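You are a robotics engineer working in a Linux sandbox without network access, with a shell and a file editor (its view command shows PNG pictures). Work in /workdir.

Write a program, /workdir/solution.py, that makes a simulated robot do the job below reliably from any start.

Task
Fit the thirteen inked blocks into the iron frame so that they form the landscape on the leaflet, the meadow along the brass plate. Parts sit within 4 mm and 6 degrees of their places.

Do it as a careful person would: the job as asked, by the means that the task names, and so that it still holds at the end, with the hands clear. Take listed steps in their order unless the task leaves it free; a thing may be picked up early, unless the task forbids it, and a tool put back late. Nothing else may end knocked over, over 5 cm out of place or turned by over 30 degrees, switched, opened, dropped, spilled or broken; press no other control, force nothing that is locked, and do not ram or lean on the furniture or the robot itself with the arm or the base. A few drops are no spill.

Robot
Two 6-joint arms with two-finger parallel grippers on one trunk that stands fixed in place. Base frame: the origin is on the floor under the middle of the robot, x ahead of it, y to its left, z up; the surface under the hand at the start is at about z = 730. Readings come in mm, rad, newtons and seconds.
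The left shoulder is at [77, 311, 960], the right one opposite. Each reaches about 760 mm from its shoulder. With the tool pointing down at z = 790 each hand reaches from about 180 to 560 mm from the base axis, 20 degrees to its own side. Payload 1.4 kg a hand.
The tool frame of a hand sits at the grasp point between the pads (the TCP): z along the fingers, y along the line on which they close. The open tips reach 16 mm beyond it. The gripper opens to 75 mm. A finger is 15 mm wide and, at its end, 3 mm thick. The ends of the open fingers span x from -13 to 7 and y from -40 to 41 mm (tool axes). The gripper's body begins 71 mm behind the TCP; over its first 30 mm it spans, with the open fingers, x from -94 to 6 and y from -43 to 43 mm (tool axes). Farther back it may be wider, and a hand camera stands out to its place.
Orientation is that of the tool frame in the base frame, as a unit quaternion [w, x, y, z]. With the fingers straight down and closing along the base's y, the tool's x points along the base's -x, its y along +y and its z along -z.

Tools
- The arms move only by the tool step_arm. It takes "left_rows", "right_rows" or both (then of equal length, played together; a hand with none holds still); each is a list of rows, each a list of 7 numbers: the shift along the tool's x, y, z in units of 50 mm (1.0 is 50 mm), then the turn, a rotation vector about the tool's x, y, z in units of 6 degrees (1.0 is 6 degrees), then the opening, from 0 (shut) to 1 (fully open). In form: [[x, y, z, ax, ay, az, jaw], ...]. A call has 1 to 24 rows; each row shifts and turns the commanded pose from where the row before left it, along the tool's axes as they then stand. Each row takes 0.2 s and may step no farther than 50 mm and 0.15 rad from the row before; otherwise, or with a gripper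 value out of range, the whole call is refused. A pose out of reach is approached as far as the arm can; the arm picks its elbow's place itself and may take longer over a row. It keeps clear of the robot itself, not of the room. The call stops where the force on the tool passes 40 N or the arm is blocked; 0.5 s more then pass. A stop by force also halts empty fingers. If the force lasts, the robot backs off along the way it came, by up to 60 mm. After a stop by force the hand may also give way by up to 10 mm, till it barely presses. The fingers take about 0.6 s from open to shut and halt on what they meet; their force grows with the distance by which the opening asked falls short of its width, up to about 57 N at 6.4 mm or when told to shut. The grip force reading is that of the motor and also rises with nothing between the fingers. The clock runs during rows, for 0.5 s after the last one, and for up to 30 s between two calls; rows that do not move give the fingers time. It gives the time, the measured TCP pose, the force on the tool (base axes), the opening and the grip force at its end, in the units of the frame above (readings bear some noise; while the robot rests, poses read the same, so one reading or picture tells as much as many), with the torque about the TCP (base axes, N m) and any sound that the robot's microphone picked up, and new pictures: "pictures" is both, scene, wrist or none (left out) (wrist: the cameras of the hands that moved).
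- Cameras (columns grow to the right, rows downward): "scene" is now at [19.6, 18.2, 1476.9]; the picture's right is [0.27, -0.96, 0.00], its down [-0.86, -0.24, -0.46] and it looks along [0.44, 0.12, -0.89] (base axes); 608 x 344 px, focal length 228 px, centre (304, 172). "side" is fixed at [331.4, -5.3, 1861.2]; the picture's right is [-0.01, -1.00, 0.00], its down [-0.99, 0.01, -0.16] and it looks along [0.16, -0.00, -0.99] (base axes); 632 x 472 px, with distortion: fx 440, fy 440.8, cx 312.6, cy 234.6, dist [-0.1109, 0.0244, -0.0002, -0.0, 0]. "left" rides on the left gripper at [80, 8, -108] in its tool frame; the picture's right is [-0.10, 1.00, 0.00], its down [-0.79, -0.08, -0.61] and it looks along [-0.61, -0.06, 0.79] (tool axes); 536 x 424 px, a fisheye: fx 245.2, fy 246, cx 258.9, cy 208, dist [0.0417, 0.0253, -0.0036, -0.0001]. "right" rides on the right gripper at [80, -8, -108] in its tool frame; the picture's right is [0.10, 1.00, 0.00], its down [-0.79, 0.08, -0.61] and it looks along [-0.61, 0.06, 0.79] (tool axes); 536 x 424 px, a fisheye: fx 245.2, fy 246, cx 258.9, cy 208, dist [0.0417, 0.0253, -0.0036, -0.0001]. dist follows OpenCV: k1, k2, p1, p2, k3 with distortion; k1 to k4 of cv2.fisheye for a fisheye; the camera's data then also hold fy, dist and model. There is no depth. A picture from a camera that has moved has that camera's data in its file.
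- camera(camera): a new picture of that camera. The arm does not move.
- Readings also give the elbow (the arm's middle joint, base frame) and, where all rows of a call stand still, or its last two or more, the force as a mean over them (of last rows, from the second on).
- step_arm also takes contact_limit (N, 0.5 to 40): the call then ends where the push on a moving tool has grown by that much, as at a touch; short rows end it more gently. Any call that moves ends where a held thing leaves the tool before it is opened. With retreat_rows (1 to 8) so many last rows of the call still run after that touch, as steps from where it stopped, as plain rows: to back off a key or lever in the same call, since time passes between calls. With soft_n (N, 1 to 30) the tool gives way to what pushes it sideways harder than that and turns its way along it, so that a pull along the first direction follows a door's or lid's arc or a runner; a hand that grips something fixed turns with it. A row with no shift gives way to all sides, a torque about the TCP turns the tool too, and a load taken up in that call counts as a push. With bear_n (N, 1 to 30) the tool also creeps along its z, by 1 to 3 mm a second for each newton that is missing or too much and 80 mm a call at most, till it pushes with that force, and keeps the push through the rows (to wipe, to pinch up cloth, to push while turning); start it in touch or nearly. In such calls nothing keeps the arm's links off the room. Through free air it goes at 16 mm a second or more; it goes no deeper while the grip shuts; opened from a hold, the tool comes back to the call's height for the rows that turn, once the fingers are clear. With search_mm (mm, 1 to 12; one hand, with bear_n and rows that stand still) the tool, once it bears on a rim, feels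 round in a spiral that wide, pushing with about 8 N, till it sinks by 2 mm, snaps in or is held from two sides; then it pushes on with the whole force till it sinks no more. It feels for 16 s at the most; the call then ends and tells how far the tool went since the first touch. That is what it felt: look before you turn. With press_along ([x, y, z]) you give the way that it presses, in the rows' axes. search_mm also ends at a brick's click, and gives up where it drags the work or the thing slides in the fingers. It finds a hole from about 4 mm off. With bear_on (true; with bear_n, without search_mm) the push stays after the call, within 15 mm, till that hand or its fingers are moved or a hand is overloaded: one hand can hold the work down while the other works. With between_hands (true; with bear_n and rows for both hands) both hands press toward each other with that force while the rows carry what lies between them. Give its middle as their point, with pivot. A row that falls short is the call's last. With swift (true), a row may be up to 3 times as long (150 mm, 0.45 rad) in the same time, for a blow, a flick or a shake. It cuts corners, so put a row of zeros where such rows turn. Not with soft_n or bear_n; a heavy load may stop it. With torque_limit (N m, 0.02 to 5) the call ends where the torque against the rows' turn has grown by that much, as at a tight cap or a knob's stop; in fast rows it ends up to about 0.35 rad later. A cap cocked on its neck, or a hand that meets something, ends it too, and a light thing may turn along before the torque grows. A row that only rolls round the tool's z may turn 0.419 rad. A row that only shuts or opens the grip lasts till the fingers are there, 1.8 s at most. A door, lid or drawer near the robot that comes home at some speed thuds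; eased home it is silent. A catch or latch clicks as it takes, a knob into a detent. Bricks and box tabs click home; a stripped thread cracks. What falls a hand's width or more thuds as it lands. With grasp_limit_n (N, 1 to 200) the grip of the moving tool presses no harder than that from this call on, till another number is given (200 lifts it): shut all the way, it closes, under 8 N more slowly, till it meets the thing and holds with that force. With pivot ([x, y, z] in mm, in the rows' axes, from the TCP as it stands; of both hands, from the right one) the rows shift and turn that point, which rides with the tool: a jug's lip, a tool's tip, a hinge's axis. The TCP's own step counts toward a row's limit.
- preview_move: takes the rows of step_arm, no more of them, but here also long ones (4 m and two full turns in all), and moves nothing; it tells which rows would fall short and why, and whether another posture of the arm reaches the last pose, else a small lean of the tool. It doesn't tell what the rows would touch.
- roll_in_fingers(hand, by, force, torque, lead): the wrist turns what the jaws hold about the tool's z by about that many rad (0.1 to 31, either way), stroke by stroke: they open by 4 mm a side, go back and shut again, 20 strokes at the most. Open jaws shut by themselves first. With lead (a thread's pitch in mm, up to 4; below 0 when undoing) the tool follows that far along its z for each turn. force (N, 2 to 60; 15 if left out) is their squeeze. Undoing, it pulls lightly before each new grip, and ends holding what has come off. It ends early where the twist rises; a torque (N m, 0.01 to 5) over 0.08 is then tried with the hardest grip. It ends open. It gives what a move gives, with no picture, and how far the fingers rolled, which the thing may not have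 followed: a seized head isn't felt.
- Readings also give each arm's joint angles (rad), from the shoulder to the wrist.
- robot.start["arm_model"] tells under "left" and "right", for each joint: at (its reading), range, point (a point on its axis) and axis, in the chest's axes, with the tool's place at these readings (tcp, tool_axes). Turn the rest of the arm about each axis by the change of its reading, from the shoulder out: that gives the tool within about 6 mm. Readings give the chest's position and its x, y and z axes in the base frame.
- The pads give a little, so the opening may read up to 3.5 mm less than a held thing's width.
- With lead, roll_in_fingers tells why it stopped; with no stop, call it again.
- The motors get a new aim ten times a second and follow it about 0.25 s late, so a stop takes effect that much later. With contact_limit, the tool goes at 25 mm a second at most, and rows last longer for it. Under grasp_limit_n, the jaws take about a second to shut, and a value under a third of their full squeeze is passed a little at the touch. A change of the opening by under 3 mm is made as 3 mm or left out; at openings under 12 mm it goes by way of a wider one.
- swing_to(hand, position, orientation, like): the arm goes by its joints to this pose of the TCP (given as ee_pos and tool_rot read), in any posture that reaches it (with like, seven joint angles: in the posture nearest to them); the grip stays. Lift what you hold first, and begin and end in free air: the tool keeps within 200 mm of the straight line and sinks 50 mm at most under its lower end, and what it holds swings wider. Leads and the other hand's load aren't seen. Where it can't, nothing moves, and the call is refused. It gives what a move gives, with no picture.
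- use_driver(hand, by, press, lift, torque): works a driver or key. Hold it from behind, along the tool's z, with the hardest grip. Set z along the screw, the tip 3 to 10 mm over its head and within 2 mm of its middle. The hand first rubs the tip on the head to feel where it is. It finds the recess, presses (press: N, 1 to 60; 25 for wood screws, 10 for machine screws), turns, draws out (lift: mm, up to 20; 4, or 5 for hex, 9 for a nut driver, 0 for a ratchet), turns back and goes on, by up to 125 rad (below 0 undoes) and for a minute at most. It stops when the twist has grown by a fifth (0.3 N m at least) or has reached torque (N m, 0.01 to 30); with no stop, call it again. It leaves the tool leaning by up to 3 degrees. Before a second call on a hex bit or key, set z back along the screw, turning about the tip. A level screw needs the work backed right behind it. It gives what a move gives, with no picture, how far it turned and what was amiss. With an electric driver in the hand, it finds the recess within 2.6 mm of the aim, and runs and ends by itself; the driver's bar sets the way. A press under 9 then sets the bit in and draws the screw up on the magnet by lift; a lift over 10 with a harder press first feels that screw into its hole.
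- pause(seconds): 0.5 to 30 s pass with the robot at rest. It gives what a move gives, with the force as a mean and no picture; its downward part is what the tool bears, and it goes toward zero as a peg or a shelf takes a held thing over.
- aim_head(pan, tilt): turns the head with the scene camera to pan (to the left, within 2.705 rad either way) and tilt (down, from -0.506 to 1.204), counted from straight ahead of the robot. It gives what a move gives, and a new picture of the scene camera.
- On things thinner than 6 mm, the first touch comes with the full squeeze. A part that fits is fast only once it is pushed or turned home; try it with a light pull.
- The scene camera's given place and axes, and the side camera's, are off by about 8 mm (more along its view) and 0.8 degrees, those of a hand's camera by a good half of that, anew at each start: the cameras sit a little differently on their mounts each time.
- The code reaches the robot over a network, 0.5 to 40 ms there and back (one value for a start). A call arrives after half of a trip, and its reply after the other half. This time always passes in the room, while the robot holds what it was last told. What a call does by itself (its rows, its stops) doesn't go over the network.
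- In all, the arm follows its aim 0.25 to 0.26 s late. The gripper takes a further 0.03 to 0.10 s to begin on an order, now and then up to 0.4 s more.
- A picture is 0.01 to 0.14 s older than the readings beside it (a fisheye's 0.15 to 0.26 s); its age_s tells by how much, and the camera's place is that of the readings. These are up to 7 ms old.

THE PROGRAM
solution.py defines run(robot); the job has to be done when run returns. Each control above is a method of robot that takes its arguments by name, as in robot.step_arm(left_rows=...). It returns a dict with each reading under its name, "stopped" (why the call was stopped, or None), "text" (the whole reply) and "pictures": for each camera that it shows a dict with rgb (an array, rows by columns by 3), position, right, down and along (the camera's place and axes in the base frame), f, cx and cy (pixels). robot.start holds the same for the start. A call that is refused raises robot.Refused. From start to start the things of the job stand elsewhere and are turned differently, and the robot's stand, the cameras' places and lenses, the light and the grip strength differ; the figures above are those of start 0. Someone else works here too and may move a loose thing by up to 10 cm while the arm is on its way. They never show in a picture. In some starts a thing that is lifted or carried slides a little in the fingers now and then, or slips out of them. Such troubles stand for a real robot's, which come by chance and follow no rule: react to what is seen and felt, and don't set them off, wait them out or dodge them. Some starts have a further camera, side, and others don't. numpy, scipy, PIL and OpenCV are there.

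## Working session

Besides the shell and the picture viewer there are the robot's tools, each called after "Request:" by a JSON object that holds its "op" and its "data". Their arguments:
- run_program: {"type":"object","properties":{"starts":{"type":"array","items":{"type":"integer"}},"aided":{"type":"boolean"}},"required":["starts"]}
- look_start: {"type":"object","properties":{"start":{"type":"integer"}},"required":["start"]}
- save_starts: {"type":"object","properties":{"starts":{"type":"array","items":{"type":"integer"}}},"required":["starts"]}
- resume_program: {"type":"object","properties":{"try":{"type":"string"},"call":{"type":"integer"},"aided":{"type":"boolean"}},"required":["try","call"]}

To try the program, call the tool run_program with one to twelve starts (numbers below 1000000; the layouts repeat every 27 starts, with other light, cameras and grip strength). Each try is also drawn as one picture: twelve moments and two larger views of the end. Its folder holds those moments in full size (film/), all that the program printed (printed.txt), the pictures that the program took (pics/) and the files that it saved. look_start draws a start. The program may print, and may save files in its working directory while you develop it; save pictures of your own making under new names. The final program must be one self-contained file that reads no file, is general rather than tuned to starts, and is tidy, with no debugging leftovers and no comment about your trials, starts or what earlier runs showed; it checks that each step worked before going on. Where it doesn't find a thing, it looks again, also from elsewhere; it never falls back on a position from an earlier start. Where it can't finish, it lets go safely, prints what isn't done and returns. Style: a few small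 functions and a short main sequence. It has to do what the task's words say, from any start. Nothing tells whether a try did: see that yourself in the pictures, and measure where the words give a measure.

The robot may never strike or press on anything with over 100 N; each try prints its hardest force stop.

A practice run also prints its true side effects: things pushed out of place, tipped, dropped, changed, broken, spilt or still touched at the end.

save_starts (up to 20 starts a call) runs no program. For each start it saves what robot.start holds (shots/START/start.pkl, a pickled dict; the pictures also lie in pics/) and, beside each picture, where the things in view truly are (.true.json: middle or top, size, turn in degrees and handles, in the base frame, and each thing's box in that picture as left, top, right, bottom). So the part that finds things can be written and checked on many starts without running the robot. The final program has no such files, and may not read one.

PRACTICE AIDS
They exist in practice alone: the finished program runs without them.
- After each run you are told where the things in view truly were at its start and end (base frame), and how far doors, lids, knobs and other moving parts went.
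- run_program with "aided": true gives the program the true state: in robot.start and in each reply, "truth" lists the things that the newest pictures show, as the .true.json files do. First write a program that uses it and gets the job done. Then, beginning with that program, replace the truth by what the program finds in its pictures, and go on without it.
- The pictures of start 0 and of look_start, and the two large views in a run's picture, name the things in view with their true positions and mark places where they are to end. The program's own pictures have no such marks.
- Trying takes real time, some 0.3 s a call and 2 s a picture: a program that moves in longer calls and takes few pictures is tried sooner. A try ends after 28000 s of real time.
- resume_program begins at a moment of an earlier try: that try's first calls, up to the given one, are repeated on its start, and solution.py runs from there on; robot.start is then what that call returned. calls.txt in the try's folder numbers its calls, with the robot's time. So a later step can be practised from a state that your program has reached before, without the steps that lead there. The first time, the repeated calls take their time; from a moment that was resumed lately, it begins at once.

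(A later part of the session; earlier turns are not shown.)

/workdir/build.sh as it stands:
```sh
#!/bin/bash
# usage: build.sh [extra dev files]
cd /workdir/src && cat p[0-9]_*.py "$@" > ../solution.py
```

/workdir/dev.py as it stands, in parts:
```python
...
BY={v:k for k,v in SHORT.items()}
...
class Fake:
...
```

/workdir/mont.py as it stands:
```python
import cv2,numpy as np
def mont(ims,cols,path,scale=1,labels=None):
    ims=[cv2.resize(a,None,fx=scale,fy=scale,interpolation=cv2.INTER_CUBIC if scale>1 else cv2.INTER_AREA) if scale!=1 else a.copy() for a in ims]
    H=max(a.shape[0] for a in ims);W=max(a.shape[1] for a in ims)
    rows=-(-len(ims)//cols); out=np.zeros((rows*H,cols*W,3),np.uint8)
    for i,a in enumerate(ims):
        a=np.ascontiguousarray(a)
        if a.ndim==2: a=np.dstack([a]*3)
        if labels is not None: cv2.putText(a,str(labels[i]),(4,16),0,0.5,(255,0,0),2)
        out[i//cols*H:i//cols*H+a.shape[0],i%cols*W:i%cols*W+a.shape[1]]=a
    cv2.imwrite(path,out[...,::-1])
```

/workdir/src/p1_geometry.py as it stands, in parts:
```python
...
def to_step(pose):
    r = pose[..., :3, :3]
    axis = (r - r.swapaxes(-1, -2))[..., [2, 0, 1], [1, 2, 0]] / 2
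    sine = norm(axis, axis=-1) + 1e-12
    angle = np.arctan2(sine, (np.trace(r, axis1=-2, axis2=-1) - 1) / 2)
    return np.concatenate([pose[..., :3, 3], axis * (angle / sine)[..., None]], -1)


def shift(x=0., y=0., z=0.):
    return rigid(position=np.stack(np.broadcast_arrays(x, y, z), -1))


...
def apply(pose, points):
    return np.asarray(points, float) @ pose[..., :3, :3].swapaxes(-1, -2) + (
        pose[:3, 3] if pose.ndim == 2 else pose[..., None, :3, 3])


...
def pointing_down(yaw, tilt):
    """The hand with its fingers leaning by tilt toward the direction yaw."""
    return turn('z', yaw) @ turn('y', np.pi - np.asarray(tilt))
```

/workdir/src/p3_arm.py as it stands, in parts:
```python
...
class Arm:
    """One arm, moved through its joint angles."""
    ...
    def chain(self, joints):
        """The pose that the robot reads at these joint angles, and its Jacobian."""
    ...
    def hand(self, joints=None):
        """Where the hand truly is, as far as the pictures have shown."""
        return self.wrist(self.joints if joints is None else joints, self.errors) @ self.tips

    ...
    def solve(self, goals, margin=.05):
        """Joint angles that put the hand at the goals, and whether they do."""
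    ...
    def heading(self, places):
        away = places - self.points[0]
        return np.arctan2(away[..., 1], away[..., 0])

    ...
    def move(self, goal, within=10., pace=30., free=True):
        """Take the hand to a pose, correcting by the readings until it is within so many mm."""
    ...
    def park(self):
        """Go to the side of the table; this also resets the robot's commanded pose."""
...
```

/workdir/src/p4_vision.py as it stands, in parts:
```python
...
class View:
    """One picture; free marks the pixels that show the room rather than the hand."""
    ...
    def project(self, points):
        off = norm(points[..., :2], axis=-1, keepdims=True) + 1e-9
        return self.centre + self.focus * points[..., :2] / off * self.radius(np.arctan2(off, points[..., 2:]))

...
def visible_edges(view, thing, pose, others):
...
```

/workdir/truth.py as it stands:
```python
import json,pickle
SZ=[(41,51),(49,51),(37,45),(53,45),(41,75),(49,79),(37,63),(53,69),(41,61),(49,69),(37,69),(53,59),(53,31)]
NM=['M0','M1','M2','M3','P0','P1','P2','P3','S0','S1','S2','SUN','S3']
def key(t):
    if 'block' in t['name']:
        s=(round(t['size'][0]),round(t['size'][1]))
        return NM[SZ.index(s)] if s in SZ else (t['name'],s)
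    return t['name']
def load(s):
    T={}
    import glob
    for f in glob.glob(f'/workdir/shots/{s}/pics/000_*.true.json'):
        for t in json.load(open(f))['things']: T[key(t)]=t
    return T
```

View /workdir/runs/008_start3/film.png

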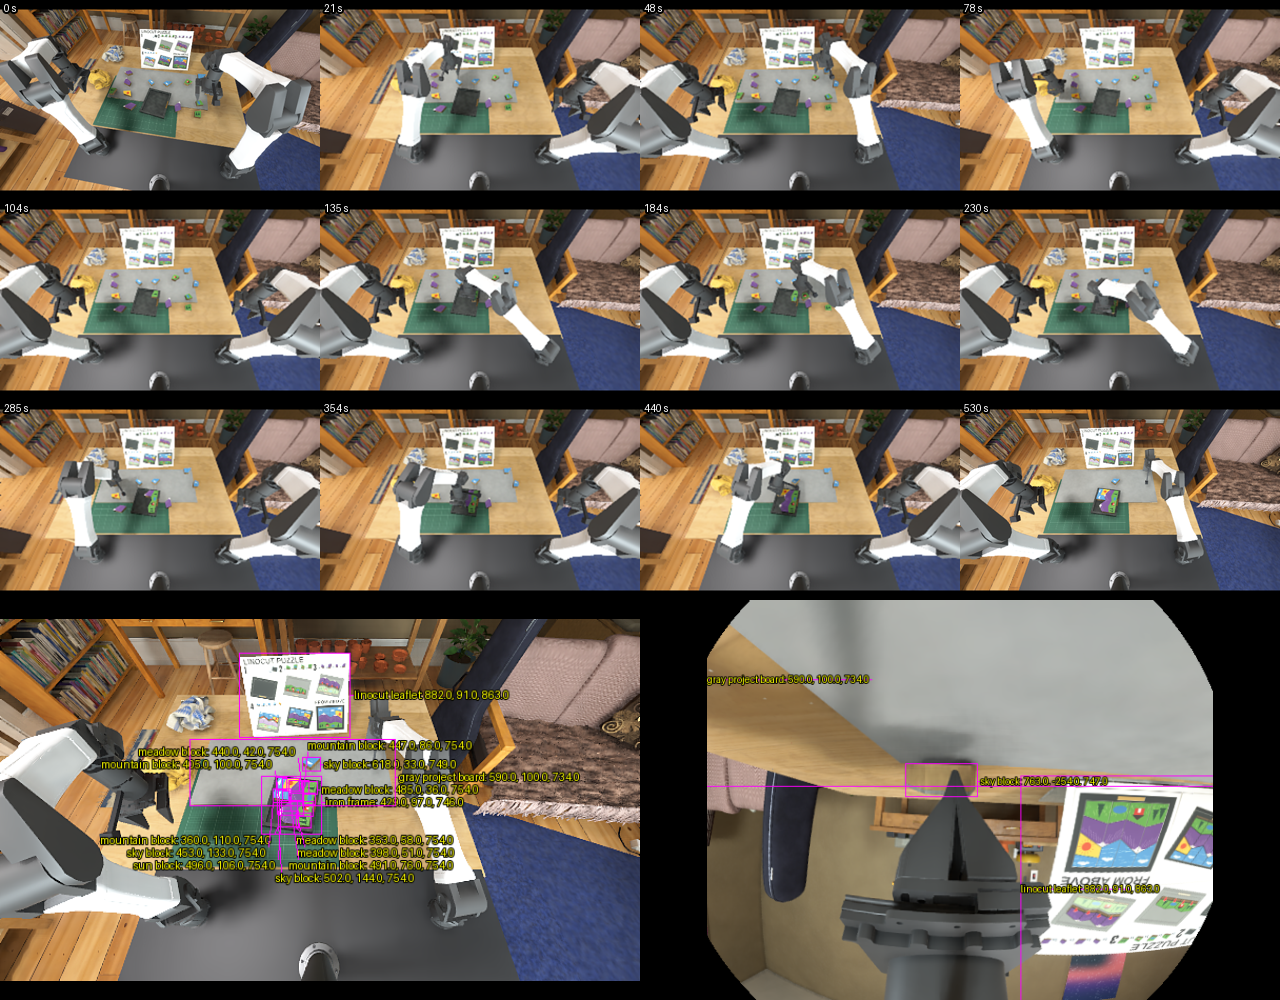

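```bash
cd /workdir && cat > v1.py <<'E'
from dev import *
import sys
L=pickle.load(open(f'runs/{sys.argv[1]}/log.pkl','rb')); ims=[]
for k in map(int,sys.argv[2:]):
    e=L[k]; v=View(e['pic']); v.free=np.unpackbits(e['free'])[:v.free.size].reshape(v.free.shape)
    P={}
    for n,ex,d,o,p,m,sh in e['tracks']: P.update({BY[a]:b for a,b in o.items() if a not in('F',)and BY[a] not in P}); P[BY[n]]=p
    tr={BY[t[0]] for t in e['tracks']}
    im=cv2.resize(v.lens['rgb'],None,fx=1.5,fy=1.5,interpolation=cv2.INTER_CUBIC)
    im[cv2.Canny(cv2.resize(v.free,None,fx=1.5,fy=1.5,interpolation=cv2.INTER_NEAREST)*255,50,100)>0]=(0,255,255)
    for t in tr:
        for u in v.project(apply(P[t],visible_edges(v,t,P[t],P)[:,:3])): cv2.circle(im,tuple(((u+.5)*1.5-.5).round().astype(int)),1,(255,0,0),-1)
    ims.append(im[:450,80:730])
mont(ims,3,'v/a.png',labels=sys.argv[2:])
E
python v1.py 008_start3 104 105 30 31 102 103; grep -E "^plan|^picked|^near|TRUE" runs/008_start3/notes.txt | awk '/^plan/{printf "\n%s %s %s %s %s %s", $2,$4,$5,$6,$7,$8} /^picked/{printf " w=%s", $2} /^near/{printf " depth=%s", $NF} /TRUE/{n=index($0,"TRUE"); printf "\n      %s %s %s", $4,$5,substr($0,n+5)}' | awk '/^[a-z]/{c=0; printf "\n%s", $0; next} {c++; if(c>=3) printf " |%s", $0}' | sed 's/  */ /g'; grep -n "preview" exp*.py | head
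```

```text
meadow 4 left True 53.40 0.00 w=52.20 | 0.77 0.54 [-8.4 5.1 16.3 1. -0. ] | 0.84 0.49 [-0.5 -0.9 2.3 2. -0. ] | 0.82 0.65 [-0.6 -0.9 0.3 0. -1. ]
meadow 3 right True 37.40 5.00 w=36.40 | 0.75 0.62 [ 0.2 8. 16.3 1. -0. ] | 0.79 0.60 [-0.5 -1.2 12.3 2. -0. ] | 0.80 0.53 [-0.8 0.8 0.3 0. -1. ]
meadow 2 right False 51.80 35.00 w=48.20
meadow 2 right True 49.40 0.00 w=48.20 | 0.72 0.60 [-0.4 8.9 17.3 1. -0. ] | 0.71 0.56 [-0.1 -0.1 10.3 2. -0. ] | 0.67 0.65 [-0.1 -0.1 0.3 0. -0. ]
meadow 1 right True 41.40 0.00 w=40.30 | 0.64 0.56 [-0.4 8.6 14.3 2. -0. ] | 0.69 0.53 [-0.2 0.5 7.3 2. -0. ] | 0.70 0.84 [-1.2 0.4 0.3 0. -0. ]
mountain 4 left True 53.40 5.00 w=52.60 | 0.73 0.69 [-7.3 5.3 12.3 0. -1. ] | 0.70 0.61 [ 0.6 -0.7 6.3 2. -1. ] | 0.83 0.86 [-0.5 0.2 0.3 0. -1. ]
mountain 3 left False 46.79 45.00 w=44.60
mountain 3 left True 37.40 0.00 w=36.40 | 0.88 0.72 [ 0.2 -1. 16.3 2. -1. ] | 0.89 0.69 [ 0.3 -1. 7.3 2. -0. ] | 0.87 0.75 [-1. 0.8 0.3 0. -0. ]
mountain 2 left True 49.40 0.00 w=48.20 | 0.86 0.69 [ 0.9 0.1 16.3 2. -1. ] | 0.86 0.64 [ 0. -0. 9.3 2. -0. ] | 0.83 0.76 [-0.1 1. 0.3 0. -0. ]
mountain 1 left True 41.40 0.00 w=40.30 | 0.87 0.60 [ 0.6 0.8 13.3 2. -0. ] | 0.88 0.53 [ 0.6 0.8 8.3 2. -0. ] | 0.83 0.82 [-0.5 1.6 0.3 0. -0. ]
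sun 4 left True 53.40 0.00 w=52.20 | 0.94 0.47 [-4. 9.7 16.3 0. -0. ] | 0.95 0.45 [ 0.3 0.2 2.3 3. -0. ] | 0.92 0.58 [ 0.3 0.2 0.3 0. -0. ]
sky 4 left True 53.40 20.00 w=52.20 | 0.97 0.39 [-5.9 0.3 15.3 1. -0. ] | 0.98 0.36 [ 0.3 -0.9 6.3 2. -1. ] | 0.94 0.53 [ 0.1 0.1 0.3 0. -0. ]
sky 3 right False 37.40 10.00 w=36.40
sky 3 left True 37.40 0.00 w=36.40 | 0.94 0.44 [-1.3 -0.2 13.3 2. -0. ] | 0.94 0.44 [-0.3 -0.1 13.3 2. -0. ] | 0.91 0.55 [-1.3 0.8 0.3 0. -2. ]
sky 2 right False 53.82 45.00exp2.py:5:        print(robot.preview_move(left_rows=[[1,0,0,0,0,0,1]]))
```

View /workdir/v/a.png

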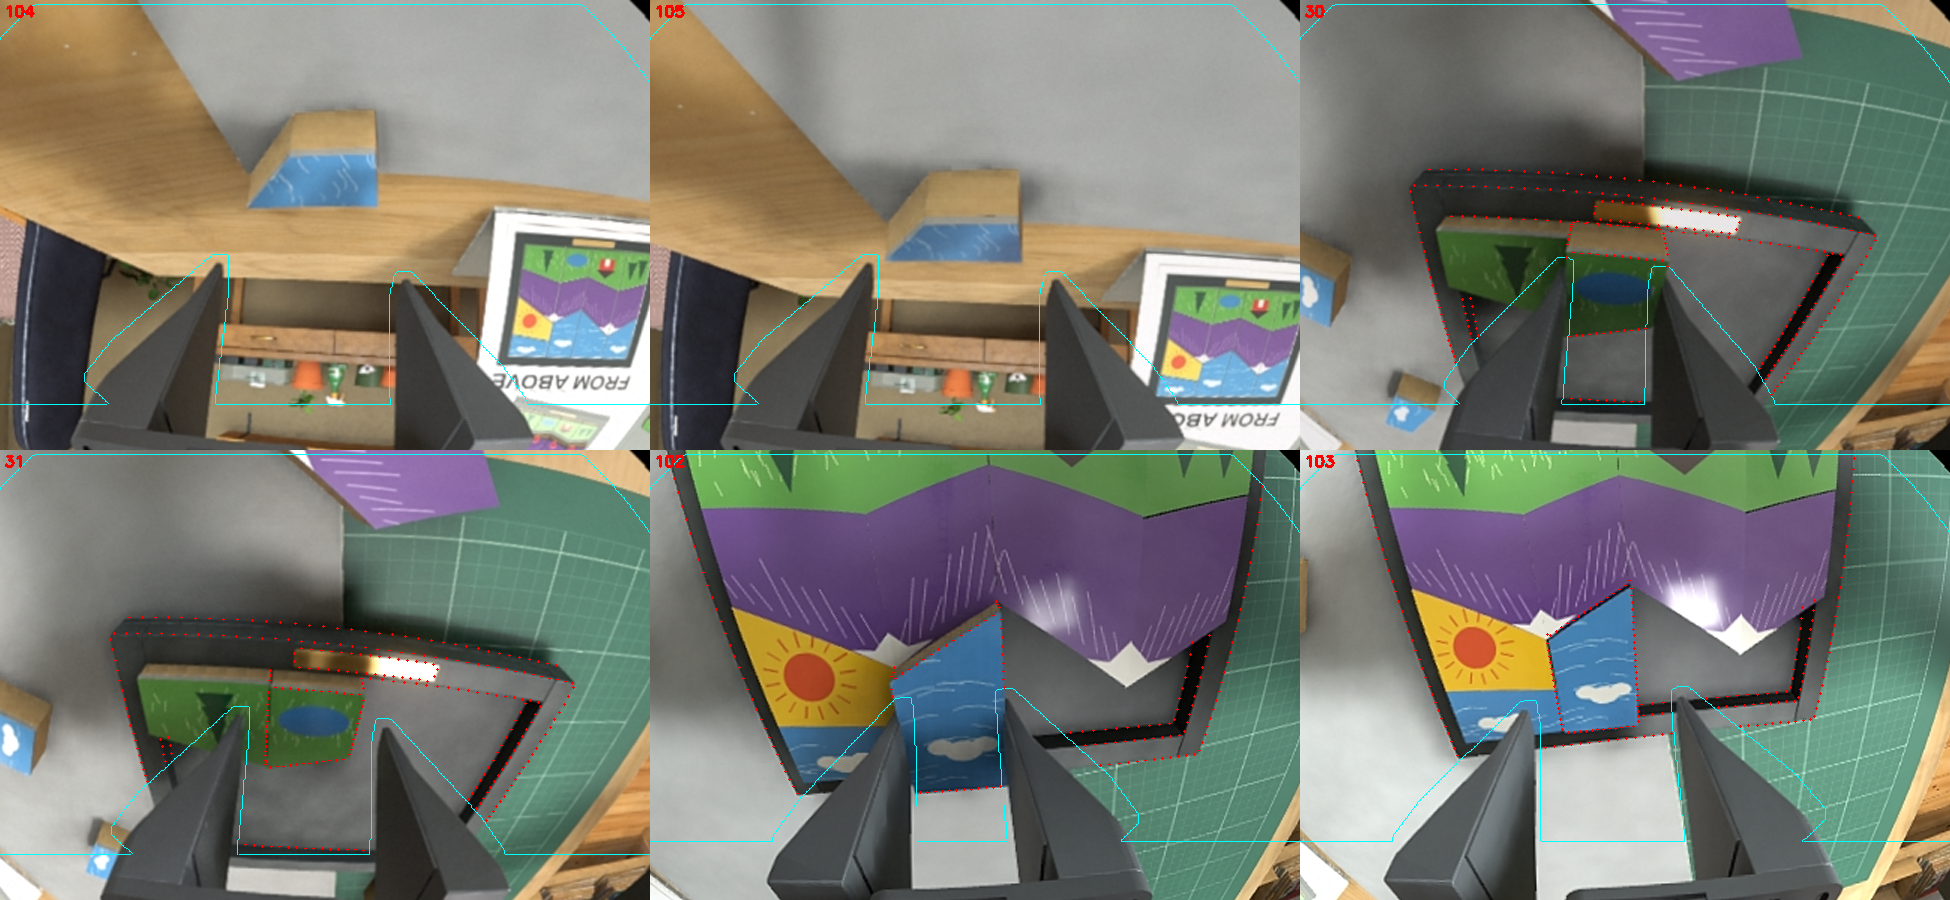

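```bash
cd /workdir && cat > src/x_prev.py <<'E'

import pickle
def run(robot):
    arms=[Arm(robot,'left'),Arm(robot,'right')]
    for a in arms: a.park()
    a=arms[1]; a.move(shift(330,-100,830)@pointing_down(.6,0))
    rng=np.random.default_rng(0); OUT=[]
    while len(OUT)<700:
        p=np.array([rng.uniform(170,420),rng.uniform(-450,320),rng.choice([735,745,805])]); rel=rng.uniform(-2.1,2.1); t=rng.choice([0,0,10,20,30,40,50])
        G=shift(*p)@pointing_down(a.heading(p)+rel,np.radians(t))@shift(z=-16)
        q,ok=a.solve(G,.12)
        if not ok: continue
        P=a.chain(np.linspace(a.aim,q,6))[0]
        rows=np.c_[to_step(inv(P[:-1])@P[1:])/np.repeat([50,np.radians(6)],3),np.ones(5)]
        r=robot.preview_move(right_rows=rows.tolist())
        OUT.append((p,rel,t,q,r['text']))
    pickle.dump(OUT,open('prev.pkl','wb'))
E
./build.sh x_prev.py
```

```text
(no output)
```

Request:
{"op": "run_program", "data": {"starts": [0], "aided": true}}

```text
start 0: the program ran to its end; ended at 20 s after 705 calls; force stops 0; side effects: none; picture: runs/009_start0/film.png
truly, at the start (base frame, mm): iron frame middle [460.0, 50.0, 746.0], turned -11.0 degrees; meadow block middle [471.0, -322.0, 749.0], turned -137.0 degrees; mountain block middle [472.0, -118.0, 749.0], turned -94.0 degrees; sky block middle [682.0, 136.0, 749.0], turned -34.0 degrees; meadow block middle [615.0, -167.0, 749.0], turned 31.0 degrees; mountain block middle [472.0, 218.0, 749.0], turned -92.0 degrees; sky block middle [697.0, -278.0, 749.0], turned 27.0 degrees; meadow block middle [524.0, -218.0, 749.0], turned 179.0 degrees; mountain block middle [578.0, 394.0, 749.0], turned -95.0 degrees; sky block middle [563.0, -331.0, 749.0], turned 50.0 degrees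; meadow block middle [472.0, 394.0, 749.0], turned -178.0 degrees; mountain block middle [653.0, 311.0, 749.0], turned 36.0 degrees; sun block middle [472.0, 306.0, 749.0], turned -85.0 degrees; sky block middle [659.0, -48.0, 749.0], turned -31.0 degrees; yellow t-shirt middle [581.0, 547.0, 763.0], its own corners (two of the hem, then the upper outer ends) [[628.0, 530.0, 731.0], [563.0, 535.0, 731.0], [496.0, 530.0, 731.0], [645.0, 585.0, 731.0]], the middle of its top edge [538.0, 544.0, 770.0], 18% lying open
truly, at the end (base frame, mm): iron frame middle [460.0, 50.0, 746.0], turned -11.0 degrees; meadow block middle [471.0, -322.0, 749.0], turned -137.0 degrees; mountain block middle [472.0, -118.0, 749.0], turned -94.0 degrees; sky block middle [682.0, 136.0, 749.0], turned -34.0 degrees; meadow block middle [615.0, -167.0, 749.0], turned 31.0 degrees; mountain block middle [472.0, 218.0, 749.0], turned -92.0 degrees; sky block middle [697.0, -278.0, 749.0], turned 27.0 degrees; meadow block middle [524.0, -218.0, 749.0], turned 179.0 degrees; mountain block middle [578.0, 394.0, 749.0], turned -95.0 degrees; sky block middle [563.0, -331.0, 749.0], turned 50.0 degrees; meadow block middle [472.0, 394.0, 749.0], turned -178.0 degrees; mountain block middle [653.0, 311.0, 749.0], turned 36.0 degrees; sun block middle [472.0, 306.0, 749.0], turned -85.0 degrees; sky block middle [659.0, -48.0, 749.0], turned -31.0 degrees; gray project board middle [590.0, 50.0, 734.0], turned -90.0 degrees; yellow t-shirt middle [581.0, 547.0, 763.0], its own corners (two of the hem, then the upper outer ends) [[628.0, 530.0, 731.0], [563.0, 535.0, 731.0], [496.0, 530.0, 731.0], [645.0, 585.0, 731.0]], the middle of its top edge [538.0, 544.0, 770.0], 18% lying open
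```

```bash
cd /workdir && cat > c3.py <<'E'
from dev import *
import re
from collections import Counter
O=pickle.load(open('runs/009_start0/prev.pkl','rb'))
C=Counter(re.sub(r'[-\d.]+','#',o[4])[:260] for o in O)
for k,n in C.most_common(6): print(n,repr(k))
base=C.most_common(1)[0][0]
for p,rel,t,q,txt in O:
    if re.sub(r'[-\d.]+','#',txt)[:260]!=base: print(p.round(),round(np.degrees(rel)),t,q.round(2),re.findall(r'row \d+[^;\n]{0,70}',txt)[:1])
E
python c3.py | head -60
```

```text
504 'every row is in reach'
88 "right hand would fall short: row # (row #: the arm would meet the robot's body; short by # mm and # rad; no clear posture reaches the last pose from here; it does with the tool turned by [#, #, #] rad about the base axes)"
37 "right hand would fall short: row # (row #: the arm would meet the robot's body; short by # mm and # rad; no clear posture reaches the last pose from here)"
28 "right hand would fall short: row #, # (row #: the arm would meet the robot's body; short by # mm and # rad; no clear posture reaches the last pose from here)"
25 "right hand would fall short: row #, # (row #: the arm would meet the robot's body; short by # mm and # rad; no clear posture reaches the last pose from here; it does with the tool turned by [#, #, #] rad about the base axes)"
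16 "right hand would fall short: row #, #, # (row #: the arm would meet the robot's body; short by # mm and # rad; no clear posture reaches the last pose from here)"
[204. 106. 805.] -46 20 [1.27 0.62 1.66 0.63 1.83 0.8 ] ["row 5 (row 5: the arm would meet the robot's body"]
[191. 191. 745.] -63 40 [1.47 0.97 1.36 0.56 2.23 1.16] ["row 3, 4, 5 (row 3: the arm would meet the robot's body"]
[237. -35. 745.] 104 20 [ 0.92  0.54  2.07  0.64  1.24 -1.89] ["row 5 (row 5: the arm would meet the robot's body"]
[ 235. -264.  735.] -66 50 [0.86 0.41 2.72 0.27 2.41 1.92] ["row 3, 4, 5 (row 3: the arm would meet the robot's body"]
[308.   7. 735.] -85 40 [1.1  0.82 1.7  0.73 2.26 1.74] ["row 4, 5 (row 4: the arm would meet the robot's body"]
[190.  53. 745.] 49 0 [ 1.3   0.76  1.68  0.7   1.57 -0.77] ["row 4, 5 (row 4: the arm would meet the robot's body"]
[172. 145. 805.] 22 50 [ 1.21  0.46  2.2  -0.33  1.2  -0.33] ["row 4, 5 (row 4: the arm would meet the robot's body"]
[186. 109. 735.] -25 0 [1.23 1.   1.27 0.87 1.57 0.4 ] ["row 5 (row 5: the arm would meet the robot's body"]
[216. 292. 735.] -5 40 [1.33 1.12 1.17 0.16 1.63 0.07] ["row 5 (row 5: the arm would meet the robot's body"]
[186. 193. 735.] -42 10 [1.3  1.18 0.89 0.94 1.69 0.71] ["row 5 (row 5: the arm would meet the robot's body"]
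[ 261. -129.  745.] -93 20 [0.79 0.37 2.35 0.46 1.92 1.71] ["row 5 (row 5: the arm would meet the robot's body"]
[ 261. -196.  745.] -72 50 [0.98 0.44 2.52 0.41 2.42 1.87] ["row 3, 4, 5 (row 3: the arm would meet the robot's body"]
[173.  99. 745.] 35 40 [ 1.16  0.58  2.18 -0.17  1.12 -0.62] ["row 5 (row 5: the arm would meet the robot's body"]
[ 188. -436.  735.] -74 30 [-0.53  0.21  2.74  0.2   2.09  1.59] ["row 5 (row 5: the arm would meet the robot's body"]
[228. 127. 745.] 54 30 [ 1.09  0.79  1.66  0.41  1.12 -0.98] ["row 5 (row 5: the arm would meet the robot's body"]
[ 191. -178.  745.] -18 20 [ 0.79 -0.02  2.91 -0.08  1.69  0.33] ["row 4, 5 (row 4: the arm would meet the robot's body"]
[197.  31. 735.] 27 10 [ 1.19  0.64  1.95  0.4   1.49 -0.46] ["row 5 (row 5: the arm would meet the robot's body"]
[260.  -6. 745.] -35 20 [1.01 0.51 2.14 0.21 1.78 0.61] ["row 4, 5 (row 4: the arm would meet the robot's body"]
[190. 224. 745.] -57 50 [1.52 1.02 1.35 0.36 2.36 1.02] ["row 3, 4, 5 (row 3: the arm would meet the robot's body"]
[173. -78. 735.] 113 0 [ 1.27  0.34  2.51  0.29  1.57 -1.81] ["row 3, 4, 5 (row 3: the arm would meet the robot's body"]
[280. 146. 745.] -76 20 [1.15 1.05 1.1  0.91 1.91 1.36] ["row 5 (row 5: the arm would meet the robot's body"]
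[278. 137. 735.] -42 30 [1.19 0.86 1.58 0.32 1.94 0.75] ["row 5 (row 5: the arm would meet the robot's body"]
[ 247. -272.  735.] -57 30 [ 0.42  0.14  2.85 -0.03  2.07  1.21] ["row 4, 5 (row 4: the arm would meet the robot's body"]
[ 200. -391.  805.] -80 20 [-0.45 -0.22  2.68  0.67  1.92  1.53] ["row 5 (row 5: the arm would meet the robot's body"]
[172. 105. 805.] 38 30 [ 1.22  0.48  1.93  0.34  1.23 -0.67] ["row 5 (row 5: the arm would meet the robot's body"]
[ 172. -309.  805.] -29 10 [-0.13 -0.51  2.84  0.65  1.65  0.46] ["row 4, 5 (row 4: the arm would meet the robot's body"]
[ 200. -121.  745.] -29 30 [ 1.05  0.11  2.85 -0.25  1.88  0.59] ["row 3, 4, 5 (row 3: the arm would meet the robot's body"]
[ 176. -308.  805.] 56 0 [ 0.19 -0.29  2.75  0.69  1.57 -0.72] ["row 5 (row 5: the arm would meet the robot's body"]
[ 189. -443.  735.] -24 10 [-0.86  0.2   2.69  0.08  1.64  0.39] ["row 5 (row 5: the arm would meet the robot's body"]
[ 202. -168.  745.] -62 10 [0.7  0.16 2.67 0.22 1.72 1.02] ["row 5 (row 5: the arm would meet the robot's body"]
[213. 137. 745.] -88 40 [1.41 1.05 1.2  1.02 2.26 1.77] ["row 3, 4, 5 (row 3: the arm would meet the robot's body"]
[ 299. -146.  735.] -8 40 [ 0.63  0.35  2.85 -0.75  1.7   0.16] ["row 5 (row 5: the arm would meet the robot's body"]
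[242. 177. 735.] 99 0 [ 1.29  1.17  0.92  1.05  1.57 -1.65] ["row 5 (row 5: the arm would meet the robot's body"]
[259. 117. 735.] -71 30 [1.24 0.89 1.49 0.63 2.08 1.31] ["row 4, 5 (row 4: the arm would meet the robot's body"]
[191.  57. 745.] -31 40 [ 1.36  0.49  2.37 -0.29  1.98  0.55] ["row 3, 4, 5 (row 3: the arm would meet the robot's body"]
[174. -16. 735.] 64 0 [ 1.31  0.57  2.1   0.47  1.57 -1.  ] ["row 4, 5 (row 4: the arm would meet the robot's body"]
[181. 173. 735.] 61 50 [ 1.1   0.92  1.6   0.29  0.75 -1.14] ["row 5 (row 5: the arm would meet the robot's body"]
[ 231. -431.  805.] -21 30 [-0.54 -0.31  2.81  0.17  1.81  0.43] ["row 5 (row 5: the arm would meet the robot's body"]
[215. -84. 735.] 65 30 [ 0.75  0.36  2.5   0.14  1.06 -1.29] ["row 5 (row 5: the arm would meet the robot's body"]
[ 255. -450.  745.] 26 20 [-0.69  0.21  2.63 -0.01  1.41 -0.47] ["row 5 (row 5: the arm would meet the robot's body"]
[ 211. -224.  805.] 50 30 [ 0.18 -0.39  2.83  0.48  1.1  -1.1 ] ["row 5 (row 5: the arm would meet the robot's body"]
[201.  44. 805.] 78 0 [ 1.3   0.57  1.74  0.83  1.57 -1.25] ["row 4, 5 (row 4: the arm would meet the robot's body"]
[ 190. -155.  735.] -29 0 [0.75 0.34 2.52 0.29 1.57 0.41] ["row 5 (row 5: the arm would meet the robot's body"]
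[173. 187. 805.] -15 20 [1.35 0.83 1.29 0.69 1.67 0.26] ["row 5 (row 5: the arm would meet the robot's body"]
[247. -18. 745.] -14 40 [ 1.06  0.38  2.62 -0.53  1.78  0.25] ["row 4, 5 (row 4: the arm would meet the robot's body"]
[ 180. -305.  805.] -40 0 [-0.22 -0.24  2.71  0.67  1.57  0.52] ["row 5 (row 5: the arm would meet the robot's body"]
[213. -69. 805.] 80 10 [ 1.03  0.21  2.25  0.65  1.4  -1.35] ["row 5 (row 5: the arm would meet the robot's body"]
[200. 180. 745.] 46 10 [ 1.3   1.11  0.98  0.92  1.45 -0.78] ["row 5 (row 5: the arm would meet the robot's body"]
[172. 154. 735.] -95 10 [1.3  0.99 1.27 0.89 1.75 1.63] ["row 5 (row 5: the arm would meet the robot's body"]
[226.  91. 735.] -61 40 [1.36 0.73 1.88 0.27 2.23 1.17] ["row 3, 4, 5 (row 3: the arm would meet the robot's body"]
[ 247. -162.  735.] -44 30 [ 0.82  0.22  2.77 -0.16  1.99  0.89] ["row 3, 4, 5 (row 3: the arm would meet the robot's body"]
[302.  52. 805.] -50 40 [1.14 0.5  1.95 0.29 2.16 0.91] ["row 5 (row 5: the arm would meet the robot's body"]
[ 184. -267.  735.] 91 20 [ 0.09  0.03  2.91  0.26  1.23 -1.76] ["row 5 (row 5: the arm would meet the robot's body"]
[251.  30. 745.] -103 20 [1.1  0.72 1.75 0.78 1.91 1.87] ["row 4, 5 (row 4: the arm would meet the robot's body"]Traceback (most recent call last):
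  File "/workdir/c3.py", line 9, in <module>
    if re.sub(r'[-\d.]+','#',txt)[:260]!=base: print(p.round(),round(np.degrees(rel)),t,q.round(2),re.findall(r'row \d+[^;\n]{0,70}',txt)[:1])
                                               ~~~~~^^^^^^^^^^^^^^^^^^^^^^^^^^^^^^^^^^^^^^^^^^^^^^^^^^^^^^^^^^^^^^^^^^^^^^^^^^^^^^^^^^^^^^^^^^
BrokenPipeError: [Errno 32] Broken pipe
```

```bash
cd /workdir && cat > c3.py <<'E'
from dev import *
import matplotlib
E
cat > c3.py <<'E'
from dev import *
O=pickle.load(open('runs/009_start0/prev.pkl','rb'))
st=pickle.load(open('shots/0/start.pkl','rb')); a=Arm(Fake(st),'right')
Q=np.array([o[3] for o in O]); bad=np.array(['every row' not in o[4] for o in O]); H=a.hand(Q)
print(a.limits, a.points)
F={'q%d'%i:Q[:,i] for i in range(6)}
for nm,p in dict(tip=[0,0,16],cam=[80,0,-108],body=[-90,0,-90],w150=[0,0,-150],w190=[0,0,-190],w230=[0,0,-230]).items():
    P=apply(H,[p])[:,0]; F[nm+'x']=P[:,0]; F[nm+'r']=norm(P[:,:2]-a.points[0,:2],axis=1)
left=np.ones(len(Q),bool)
for it in range(6):
    best=[]
    for k,f in F.items():
        for sg in 1,-1:
            for th in np.unique(sg*f[left]):
                cut=left&(sg*f>=th); nb,ng=(cut&bad).sum(),(cut&~bad).sum()
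                best.append((nb-2*ng if it<3 else nb-.7*ng,k,sg,sg*th,nb,ng))
    b=max(best); left&=~(b[2]*F[b[1]]>=b[2]*b[3]); print(b,'remaining bad',(left&bad).sum(),'good',(left&~bad).sum())
im=np.full((560,1500,3),255,np.uint8)
for j,(fx,fy,sx,sy) in enumerate([('q0','camx',(-1.2,1.6),(50,550)),('q2','camx',(.3,3),(50,550)),('q0','q1',(-1.2,1.6),(-.6,1.5))]):
    for i in range(len(Q)):
        cv2.circle(im,(int(500*j+(F[fx][i]-sx[0])/(sx[1]-sx[0])*480),int(540-(F[fy][i]-sy[0])/(sy[1]-sy[0])*500)),3,(0,0,255) if bad[i] else (0,160,0),-1)
    cv2.putText(im,f'{fx}{sx} vs {fy}{sy}',(500*j+10,20),0,.5,(0,0,0))
cv2.imwrite('v/a.png',im)
E
python c3.py
```

```text
[[-2.58  3.02]
 [-1.54  2.06]
 [ 0.03  3.05]
 [-1.54  1.54]
 [ 0.03  3.11]
 [-2.06  2.06]] [[  59.78 -300.02  919.  ]
 [  76.38 -311.23  959.9 ]
 [  96.27 -324.74 1222.8 ]
 [ 305.11 -466.02 1215.3 ]
 [ 338.2  -488.44 1141.5 ]
 [ 305.61 -466.52 1106.  ]]
(np.int64(98), 'tipx', -1, np.float64(215.7358794078623), np.int64(118), np.int64(10)) remaining bad 78 good 494
(np.int64(12), 'w150x', -1, np.float64(201.37968703289613), np.int64(30), np.int64(9)) remaining bad 48 good 485
(np.int64(6), 'bodyx', -1, np.float64(197.8799239809299), np.int64(12), np.int64(3)) remaining bad 36 good 482
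(np.float64(9.100000000000001), 'camx', -1, np.float64(179.63384262318783), np.int64(21), np.int64(17)) remaining bad 15 good 465
(np.float64(5.6), 'tipx', -1, np.float64(228.0776182749655), np.int64(7), np.int64(2)) remaining bad 8 good 463
(np.float64(1.0), 'camr', -1, np.float64(125.81733706089202), np.int64(1), np.int64(0)) remaining bad 7 good 463
```

View /workdir/v/a.png

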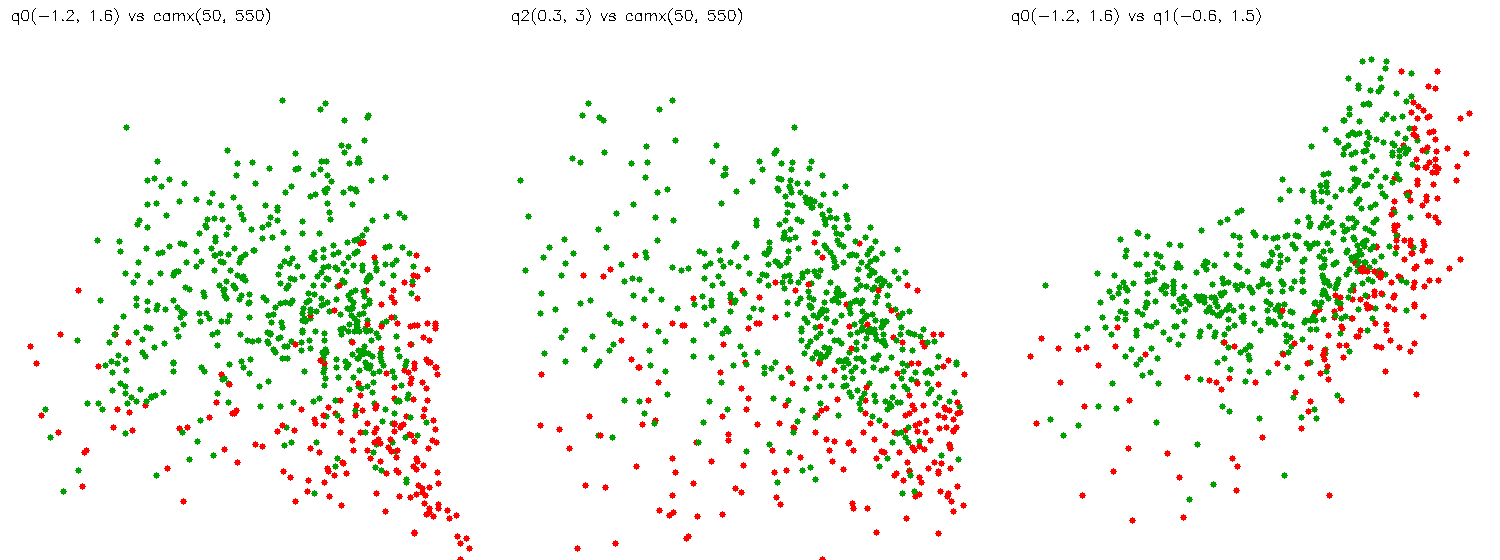

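```bash
cd /workdir && cat > c4.py <<'E'
from dev import *
from scipy.optimize import minimize
from scipy.special import logsumexp
import re
O=pickle.load(open('runs/009_start0/prev.pkl','rb'))
st=pickle.load(open('shots/0/start.pkl','rb')); a=Arm(Fake(st),'right')
Q=np.array([o[3] for o in O]); bad=np.array(['every row' not in o[4] for o in O]); H=a.hand(Q)
for o,h in zip(O,H):
    if o[0][0]<222 and 'every' in o[4]: print('good',o[0].round(),round(np.degrees(o[1])),o[2],'z',h[:3,2].round(2),'x',h[:3,0].round(2))
def f(v):
    v=v.reshape(-1,4); return v[:,3]-apply(H,v[:,:3])[...,0]
def loss(v):
    d=logsumexp(f(v)/2,axis=1)*2; return np.logaddexp(0,np.where(bad,-d,d)/3).sum()
for init in ([[0,0,0,215],[0,0,-200,200],[80,0,-108,180],[-90,0,-90,190]],[[0,0,0,215],[0,0,-200,200],[80,0,-108,180],[-90,0,-90,190],[0,50,-90,190],[0,-50,-90,190]]):
    r=minimize(loss,np.ravel(init)*1.,method='BFGS'); d=f(r.x).max(1)
    print(r.x.reshape(-1,4).round(),r.fun,'missed bad',(bad&(d<0)).sum(),'false',(~bad&(d>0)).sum())
    for i in np.nonzero(bad&(d<-5)|~bad&(d>8))[0]: print('  ',bad[i],O[i][0].round(),round(np.degrees(O[i][1])),O[i][2],Q[i].round(2),d[i].round(),f(r.x)[i].argmax(),re.findall(r'short by [\d.]+',O[i][4]))
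near=[]
for s in range(27):
    T=truth.load(s); near+=[(s,k,np.round(t['centre']).tolist(),round(t['yaw'])) for k,t in T.items() if k in BY and t['centre'][0]<285]
print(near)
E
python c4.py
```

```text
good [213.   2. 805.] 52 50 z [-0.33  0.69 -0.64] x [ 0.27 -0.58 -0.77]
good [201.  25. 805.] -28 0 z [ 0.  0. -1.] x [-0.78 -0.63  0.  ]
good [197. -14. 805.] -86 0 z [ 0.  0. -1.] x [-0.93  0.37  0.  ]
good [216. 232. 805.] 65 50 z [-0.57  0.51 -0.64] x [ 0.48 -0.43 -0.77]
good [ 176. -181.  805.] -46 0 z [ 0.  0. -1.] x [-1.    0.01  0.  ]
good [220.  -5. 805.] -40 0 z [ 0.  0. -1.] x [-0.93 -0.36  0.  ]
good [ 220. -180.  805.] 18 0 z [ 0.  0. -1.] x [-0.58 -0.82  0.  ]
good [197. -16. 745.] -49 0 z [ 0.  0. -1.] x [-0.97 -0.26  0.  ]
good [ 220. -420.  805.] 68 20 z [ 0.29  0.17 -0.94] x [-0.81 -0.48 -0.34]
good [ 210. -140.  805.] -86 10 z [ 0.14 -0.11 -0.98] x [-0.77  0.62 -0.17]
good [ 200. -138.  745.] -34 0 z [ 0.  0. -1.] x [-0.97 -0.25  0.  ]
good [ 194. -355.  805.] 25 0 z [ 0.  0. -1.] x [-1.   -0.05  0.  ]
good [219. 180. 805.] -106 0 z [ 0. -0. -1.] x [-0.82  0.57  0.  ]
good [ 219. -235.  745.] 23 0 z [ 0.  0. -1.] x [-0.7  -0.71  0.  ]
good [ 183. -450.  805.] -22 10 z [ 0.05 -0.17 -0.98] x [-0.3   0.94 -0.17]
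good [ 179. -433.  805.] 11 10 z [ 0.14 -0.1  -0.98] x [-0.79  0.59 -0.17]
good [218.  -3. 745.] -59 0 z [ 0.  0. -1.] x [-1.   -0.04  0.  ]
[[ -28.   -0.  -43.  223.]
 [ 504. -684. -483. -665.]
 [  36.  -11. -150.  181.]
 [ -89.   84. -102.  148.]] 285.33197785110553 missed bad 25 false 24
   False [291. 235. 735.] -34 50 [ 1.29  1.03  1.44 -0.06  2.1   0.52] 11.0 2 []
   True [237. -35. 745.] 104 20 [ 0.92  0.54  2.07  0.64  1.24 -1.89] -8.0 0 ['short by 18.0']
   True [280. 146. 745.] -76 20 [1.15 1.05 1.1  0.91 1.91 1.36] -8.0 2 ['short by 45.0']
   False [238. -14. 805.] -72 30 [1.17 0.36 2.08 0.62 2.09 1.39] 57.0 2 []
   False [222.  32. 805.] -75 20 [1.17 0.48 1.86 0.72 1.91 1.36] 50.0 2 []
   False [197. -14. 805.] -86 0 [0.99 0.37 2.05 0.72 1.57 1.37] 22.0 2 []
   True [285. 151. 745.] -32 30 [1.17 0.85 1.55 0.29 1.86 0.54] -12.0 2 ['short by 25.0']
   False [ 176. -181.  805.] -46 0 [ 0.64 -0.05  2.56  0.63  1.57  0.64] 42.0 2 []
   True [240. 178. 735.] -37 10 [1.2  1.19 0.86 0.94 1.67 0.63] -9.0 2 ['short by 35.0']
   True [239. 198. 735.] -91 0 [1.14 1.37 0.53 1.25 1.57 1.51] -20.0 2 ['short by 9.0']
   False [ 251. -196.  805.] 7 30 [ 0.46 -0.33  2.83  0.12  1.49 -0.14] 17.0 2 []
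   True [ 304. -356.  735.] 42 40 [-0.51  0.29  2.81 -0.38  0.99 -0.89] -10.0 2 ['short by 6.0']
   False [ 260. -306.  805.] 10 30 [-0.09 -0.43  2.88  0.18  1.45 -0.21] 33.0 2 []
   False [197. -16. 745.] -49 0 [1.02 0.59 2.   0.55 1.57 0.76] 16.0 2 []
   True [ 281. -386.  745.] -13 20 [-0.35  0.18  2.68 -0.06  1.66  0.24] -19.0 2 ['short by 21.0']
   True [ 267. -136.  745.] -42 10 [0.64 0.35 2.38 0.27 1.68 0.69] -20.0 2 ['short by 10.0']
   True [263. -40. 735.] -81 10 [0.87 0.56 2.09 0.46 1.74 1.38] -20.0 2 ['short by 14.0']
   True [293. -96. 735.] -34 20 [0.76 0.43 2.35 0.07 1.77 0.6 ] -24.0 2 ['short by 11.0']
   True [ 269. -268.  745.] 14 10 [ 0.17  0.21  2.61  0.16  1.53 -0.22] -32.0 2 ['short by 4.0']
   False [ 220. -420.  805.] 68 20 [-0.74 -0.12  2.6   0.55  1.24 -1.26] 33.0 2 []
   False [ 210. -140.  805.] -86 10 [0.77 0.01 2.48 0.63 1.74 1.44] 29.0 2 []
   True [272. -99. 745.] 114 0 [ 0.9   0.41  2.32  0.41  1.57 -1.84] -10.0 3 ['short by 4.0']
   False [ 200. -138.  745.] -34 0 [0.76 0.34 2.44 0.37 1.57 0.5 ] 13.0 2 []
   True [ 232. -300.  735.] 54 20 [-0.1   0.08  2.87  0.01  1.27 -1.01] -6.0 2 ['short by 21.0']
   False [ 194. -355.  805.] 25 0 [-0.29 -0.11  2.61  0.64  1.57 -0.34] 23.0 2 []
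   True [258. -34. 745.] -52 10 [0.91 0.54 2.07 0.42 1.71 0.87] -12.0 2 ['short by 15.0']
   True [ 227. -265.  745.] -90 10 [0.14 0.08 2.77 0.28 1.74 1.49] -7.0 0 ['short by 5.0']
   False [244. 152. 805.] 62 10 [ 1.21  0.98  1.    1.08  1.42 -1.06] 11.0 3 []
   False [ 230. -306.  805.] -34 20 [ 0.04 -0.36  2.78  0.45  1.79  0.64] 31.0 2 []
   False [ 183. -450.  805.] -22 10 [-0.9  -0.09  2.58  0.49  1.63  0.35] 36.0 0 []
   True [ 240. -178.  735.] -55 0 [0.45 0.36 2.47 0.31 1.57 0.81] -20.0 2 ['short by 8.0']
   False [ 179. -433.  805.] 11 10 [-0.83 -0.16  2.63  0.49  1.54 -0.18] 61.0 2 []
   True [256. -97. 735.] 3 30 [ 0.79  0.3   2.7  -0.37  1.54 -0.05] -7.0 2 ['short by 12.0']
   True [291. -20. 745.] -31 20 [0.91 0.53 2.11 0.21 1.76 0.55] -27.0 2 ['short by 9.0']
[[ -61.  -41.   52.  183.]
 [ 397. -558. -413. -488.]
 [  95.  -20. -182.  123.]
 [ -93.   94. -105.  138.]
 [ 176.  290. -185. -124.]
 [ -37.    9. -130.   59.]] 270.75000346530567 missed bad 24 false 22
   False [283. 206. 805.] -54 30 [1.24 1.08 0.85 0.93 2.01 0.97] 13.0 2 []
   False [238. -14. 805.] -72 30 [1.17 0.36 2.08 0.62 2.09 1.39] 66.0 2 []
   False [222.  32. 805.] -75 20 [1.17 0.48 1.86 0.72 1.91 1.36] 59.0 2 []
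   False [197. -14. 805.] -86 0 [0.99 0.37 2.05 0.72 1.57 1.37] 22.0 2 []
   True [285. 151. 745.] -32 30 [1.17 0.85 1.55 0.29 1.86 0.54] -18.0 2 ['short by 25.0']
   False [ 176. -181.  805.] -46 0 [ 0.64 -0.05  2.56  0.63  1.57  0.64] 42.0 2 []
   True [240. 178. 735.] -37 10 [1.2  1.19 0.86 0.94 1.67 0.63] -18.0 2 ['short by 35.0']
   True [239. 198. 735.] -91 0 [1.14 1.37 0.53 1.25 1.57 1.51] -20.0 2 ['short by 9.0']
   False [ 251. -196.  805.] 7 30 [ 0.46 -0.33  2.83  0.12  1.49 -0.14] 8.0 2 []
   True [ 304. -356.  735.] 42 40 [-0.51  0.29  2.81 -0.38  0.99 -0.89] -15.0 2 ['short by 6.0']
   False [ 260. -306.  805.] 10 30 [-0.09 -0.43  2.88  0.18  1.45 -0.21] 40.0 2 []
   False [197. -16. 745.] -49 0 [1.02 0.59 2.   0.55 1.57 0.76] 13.0 2 []
   True [ 281. -386.  745.] -13 20 [-0.35  0.18  2.68 -0.06  1.66  0.24] -17.0 2 ['short by 21.0']
   True [ 267. -136.  745.] -42 10 [0.64 0.35 2.38 0.27 1.68 0.69] -14.0 2 ['short by 10.0']
   True [263. -40. 735.] -81 10 [0.87 0.56 2.09 0.46 1.74 1.38] -18.0 2 ['short by 14.0']
   True [293. -96. 735.] -34 20 [0.76 0.43 2.35 0.07 1.77 0.6 ] -17.0 2 ['short by 11.0']
   True [ 269. -268.  745.] 14 10 [ 0.17  0.21  2.61  0.16  1.53 -0.22] -35.0 2 ['short by 4.0']
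   False [ 220. -420.  805.] 68 20 [-0.74 -0.12  2.6   0.55  1.24 -1.26] 28.0 2 []
   False [ 210. -140.  805.] -86 10 [0.77 0.01 2.48 0.63 1.74 1.44] 25.0 2 []
   True [272. -99. 745.] 114 0 [ 0.9   0.41  2.32  0.41  1.57 -1.84] -12.0 3 ['short by 4.0']
   False [ 200. -138.  745.] -34 0 [0.76 0.34 2.44 0.37 1.57 0.5 ] 10.0 2 []
   False [ 194. -355.  805.] 25 0 [-0.29 -0.11  2.61  0.64  1.57 -0.34] 23.0 2 []
   True [258. -34. 745.] -52 10 [0.91 0.54 2.07 0.42 1.71 0.87] -7.0 2 ['short by 15.0']
   True [ 227. -265.  745.] -90 10 [0.14 0.08 2.77 0.28 1.74 1.49] -18.0 0 ['short by 5.0']
   False [244. 152. 805.] 62 10 [ 1.21  0.98  1.    1.08  1.42 -1.06] 11.0 3 []
   False [ 230. -306.  805.] -34 20 [ 0.04 -0.36  2.78  0.45  1.79  0.64] 32.0 2 []
   False [ 183. -450.  805.] -22 10 [-0.9  -0.09  2.58  0.49  1.63  0.35] 19.0 0 []
   True [ 240. -178.  735.] -55 0 [0.45 0.36 2.47 0.31 1.57 0.81] -21.0 2 ['short by 8.0']
   False [ 179. -433.  805.] 11 10 [-0.83 -0.16  2.63  0.49  1.54 -0.18] 59.0 2 []
   True [291. -20. 745.] -31 20 [0.91 0.53 2.11 0.21 1.76 0.55] -25.0 2 ['short by 9.0']
[(2, 'M0', [268.0, -366.0, 741.0], -62), (2, 'SUN', [282.0, 77.0, 741.0], -109), (5, 'M0', [278.0, -323.0, 741.0], -119), (5, 'P1', [271.0, 239.0, 741.0], -91), (10, 'M3', [277.0, 332.0, 741.0], -174), (11, 'P1', [254.0, 214.0, 741.0], 118), (11, 'M3', [204.0, 359.0, 741.0], -62), (14, 'P1', [266.0, 145.0, 741.0], -153), (14, 'M2', [218.0, -255.0, 741.0], 19), (18, 'P1', [232.0, 231.0, 741.0], 136), (18, 'M3', [265.0, 388.0, 741.0], 171), (22, 'M0', [202.0, -220.0, 741.0], -160), (22, 'SUN', [217.0, 191.0, 741.0], -38)]
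```

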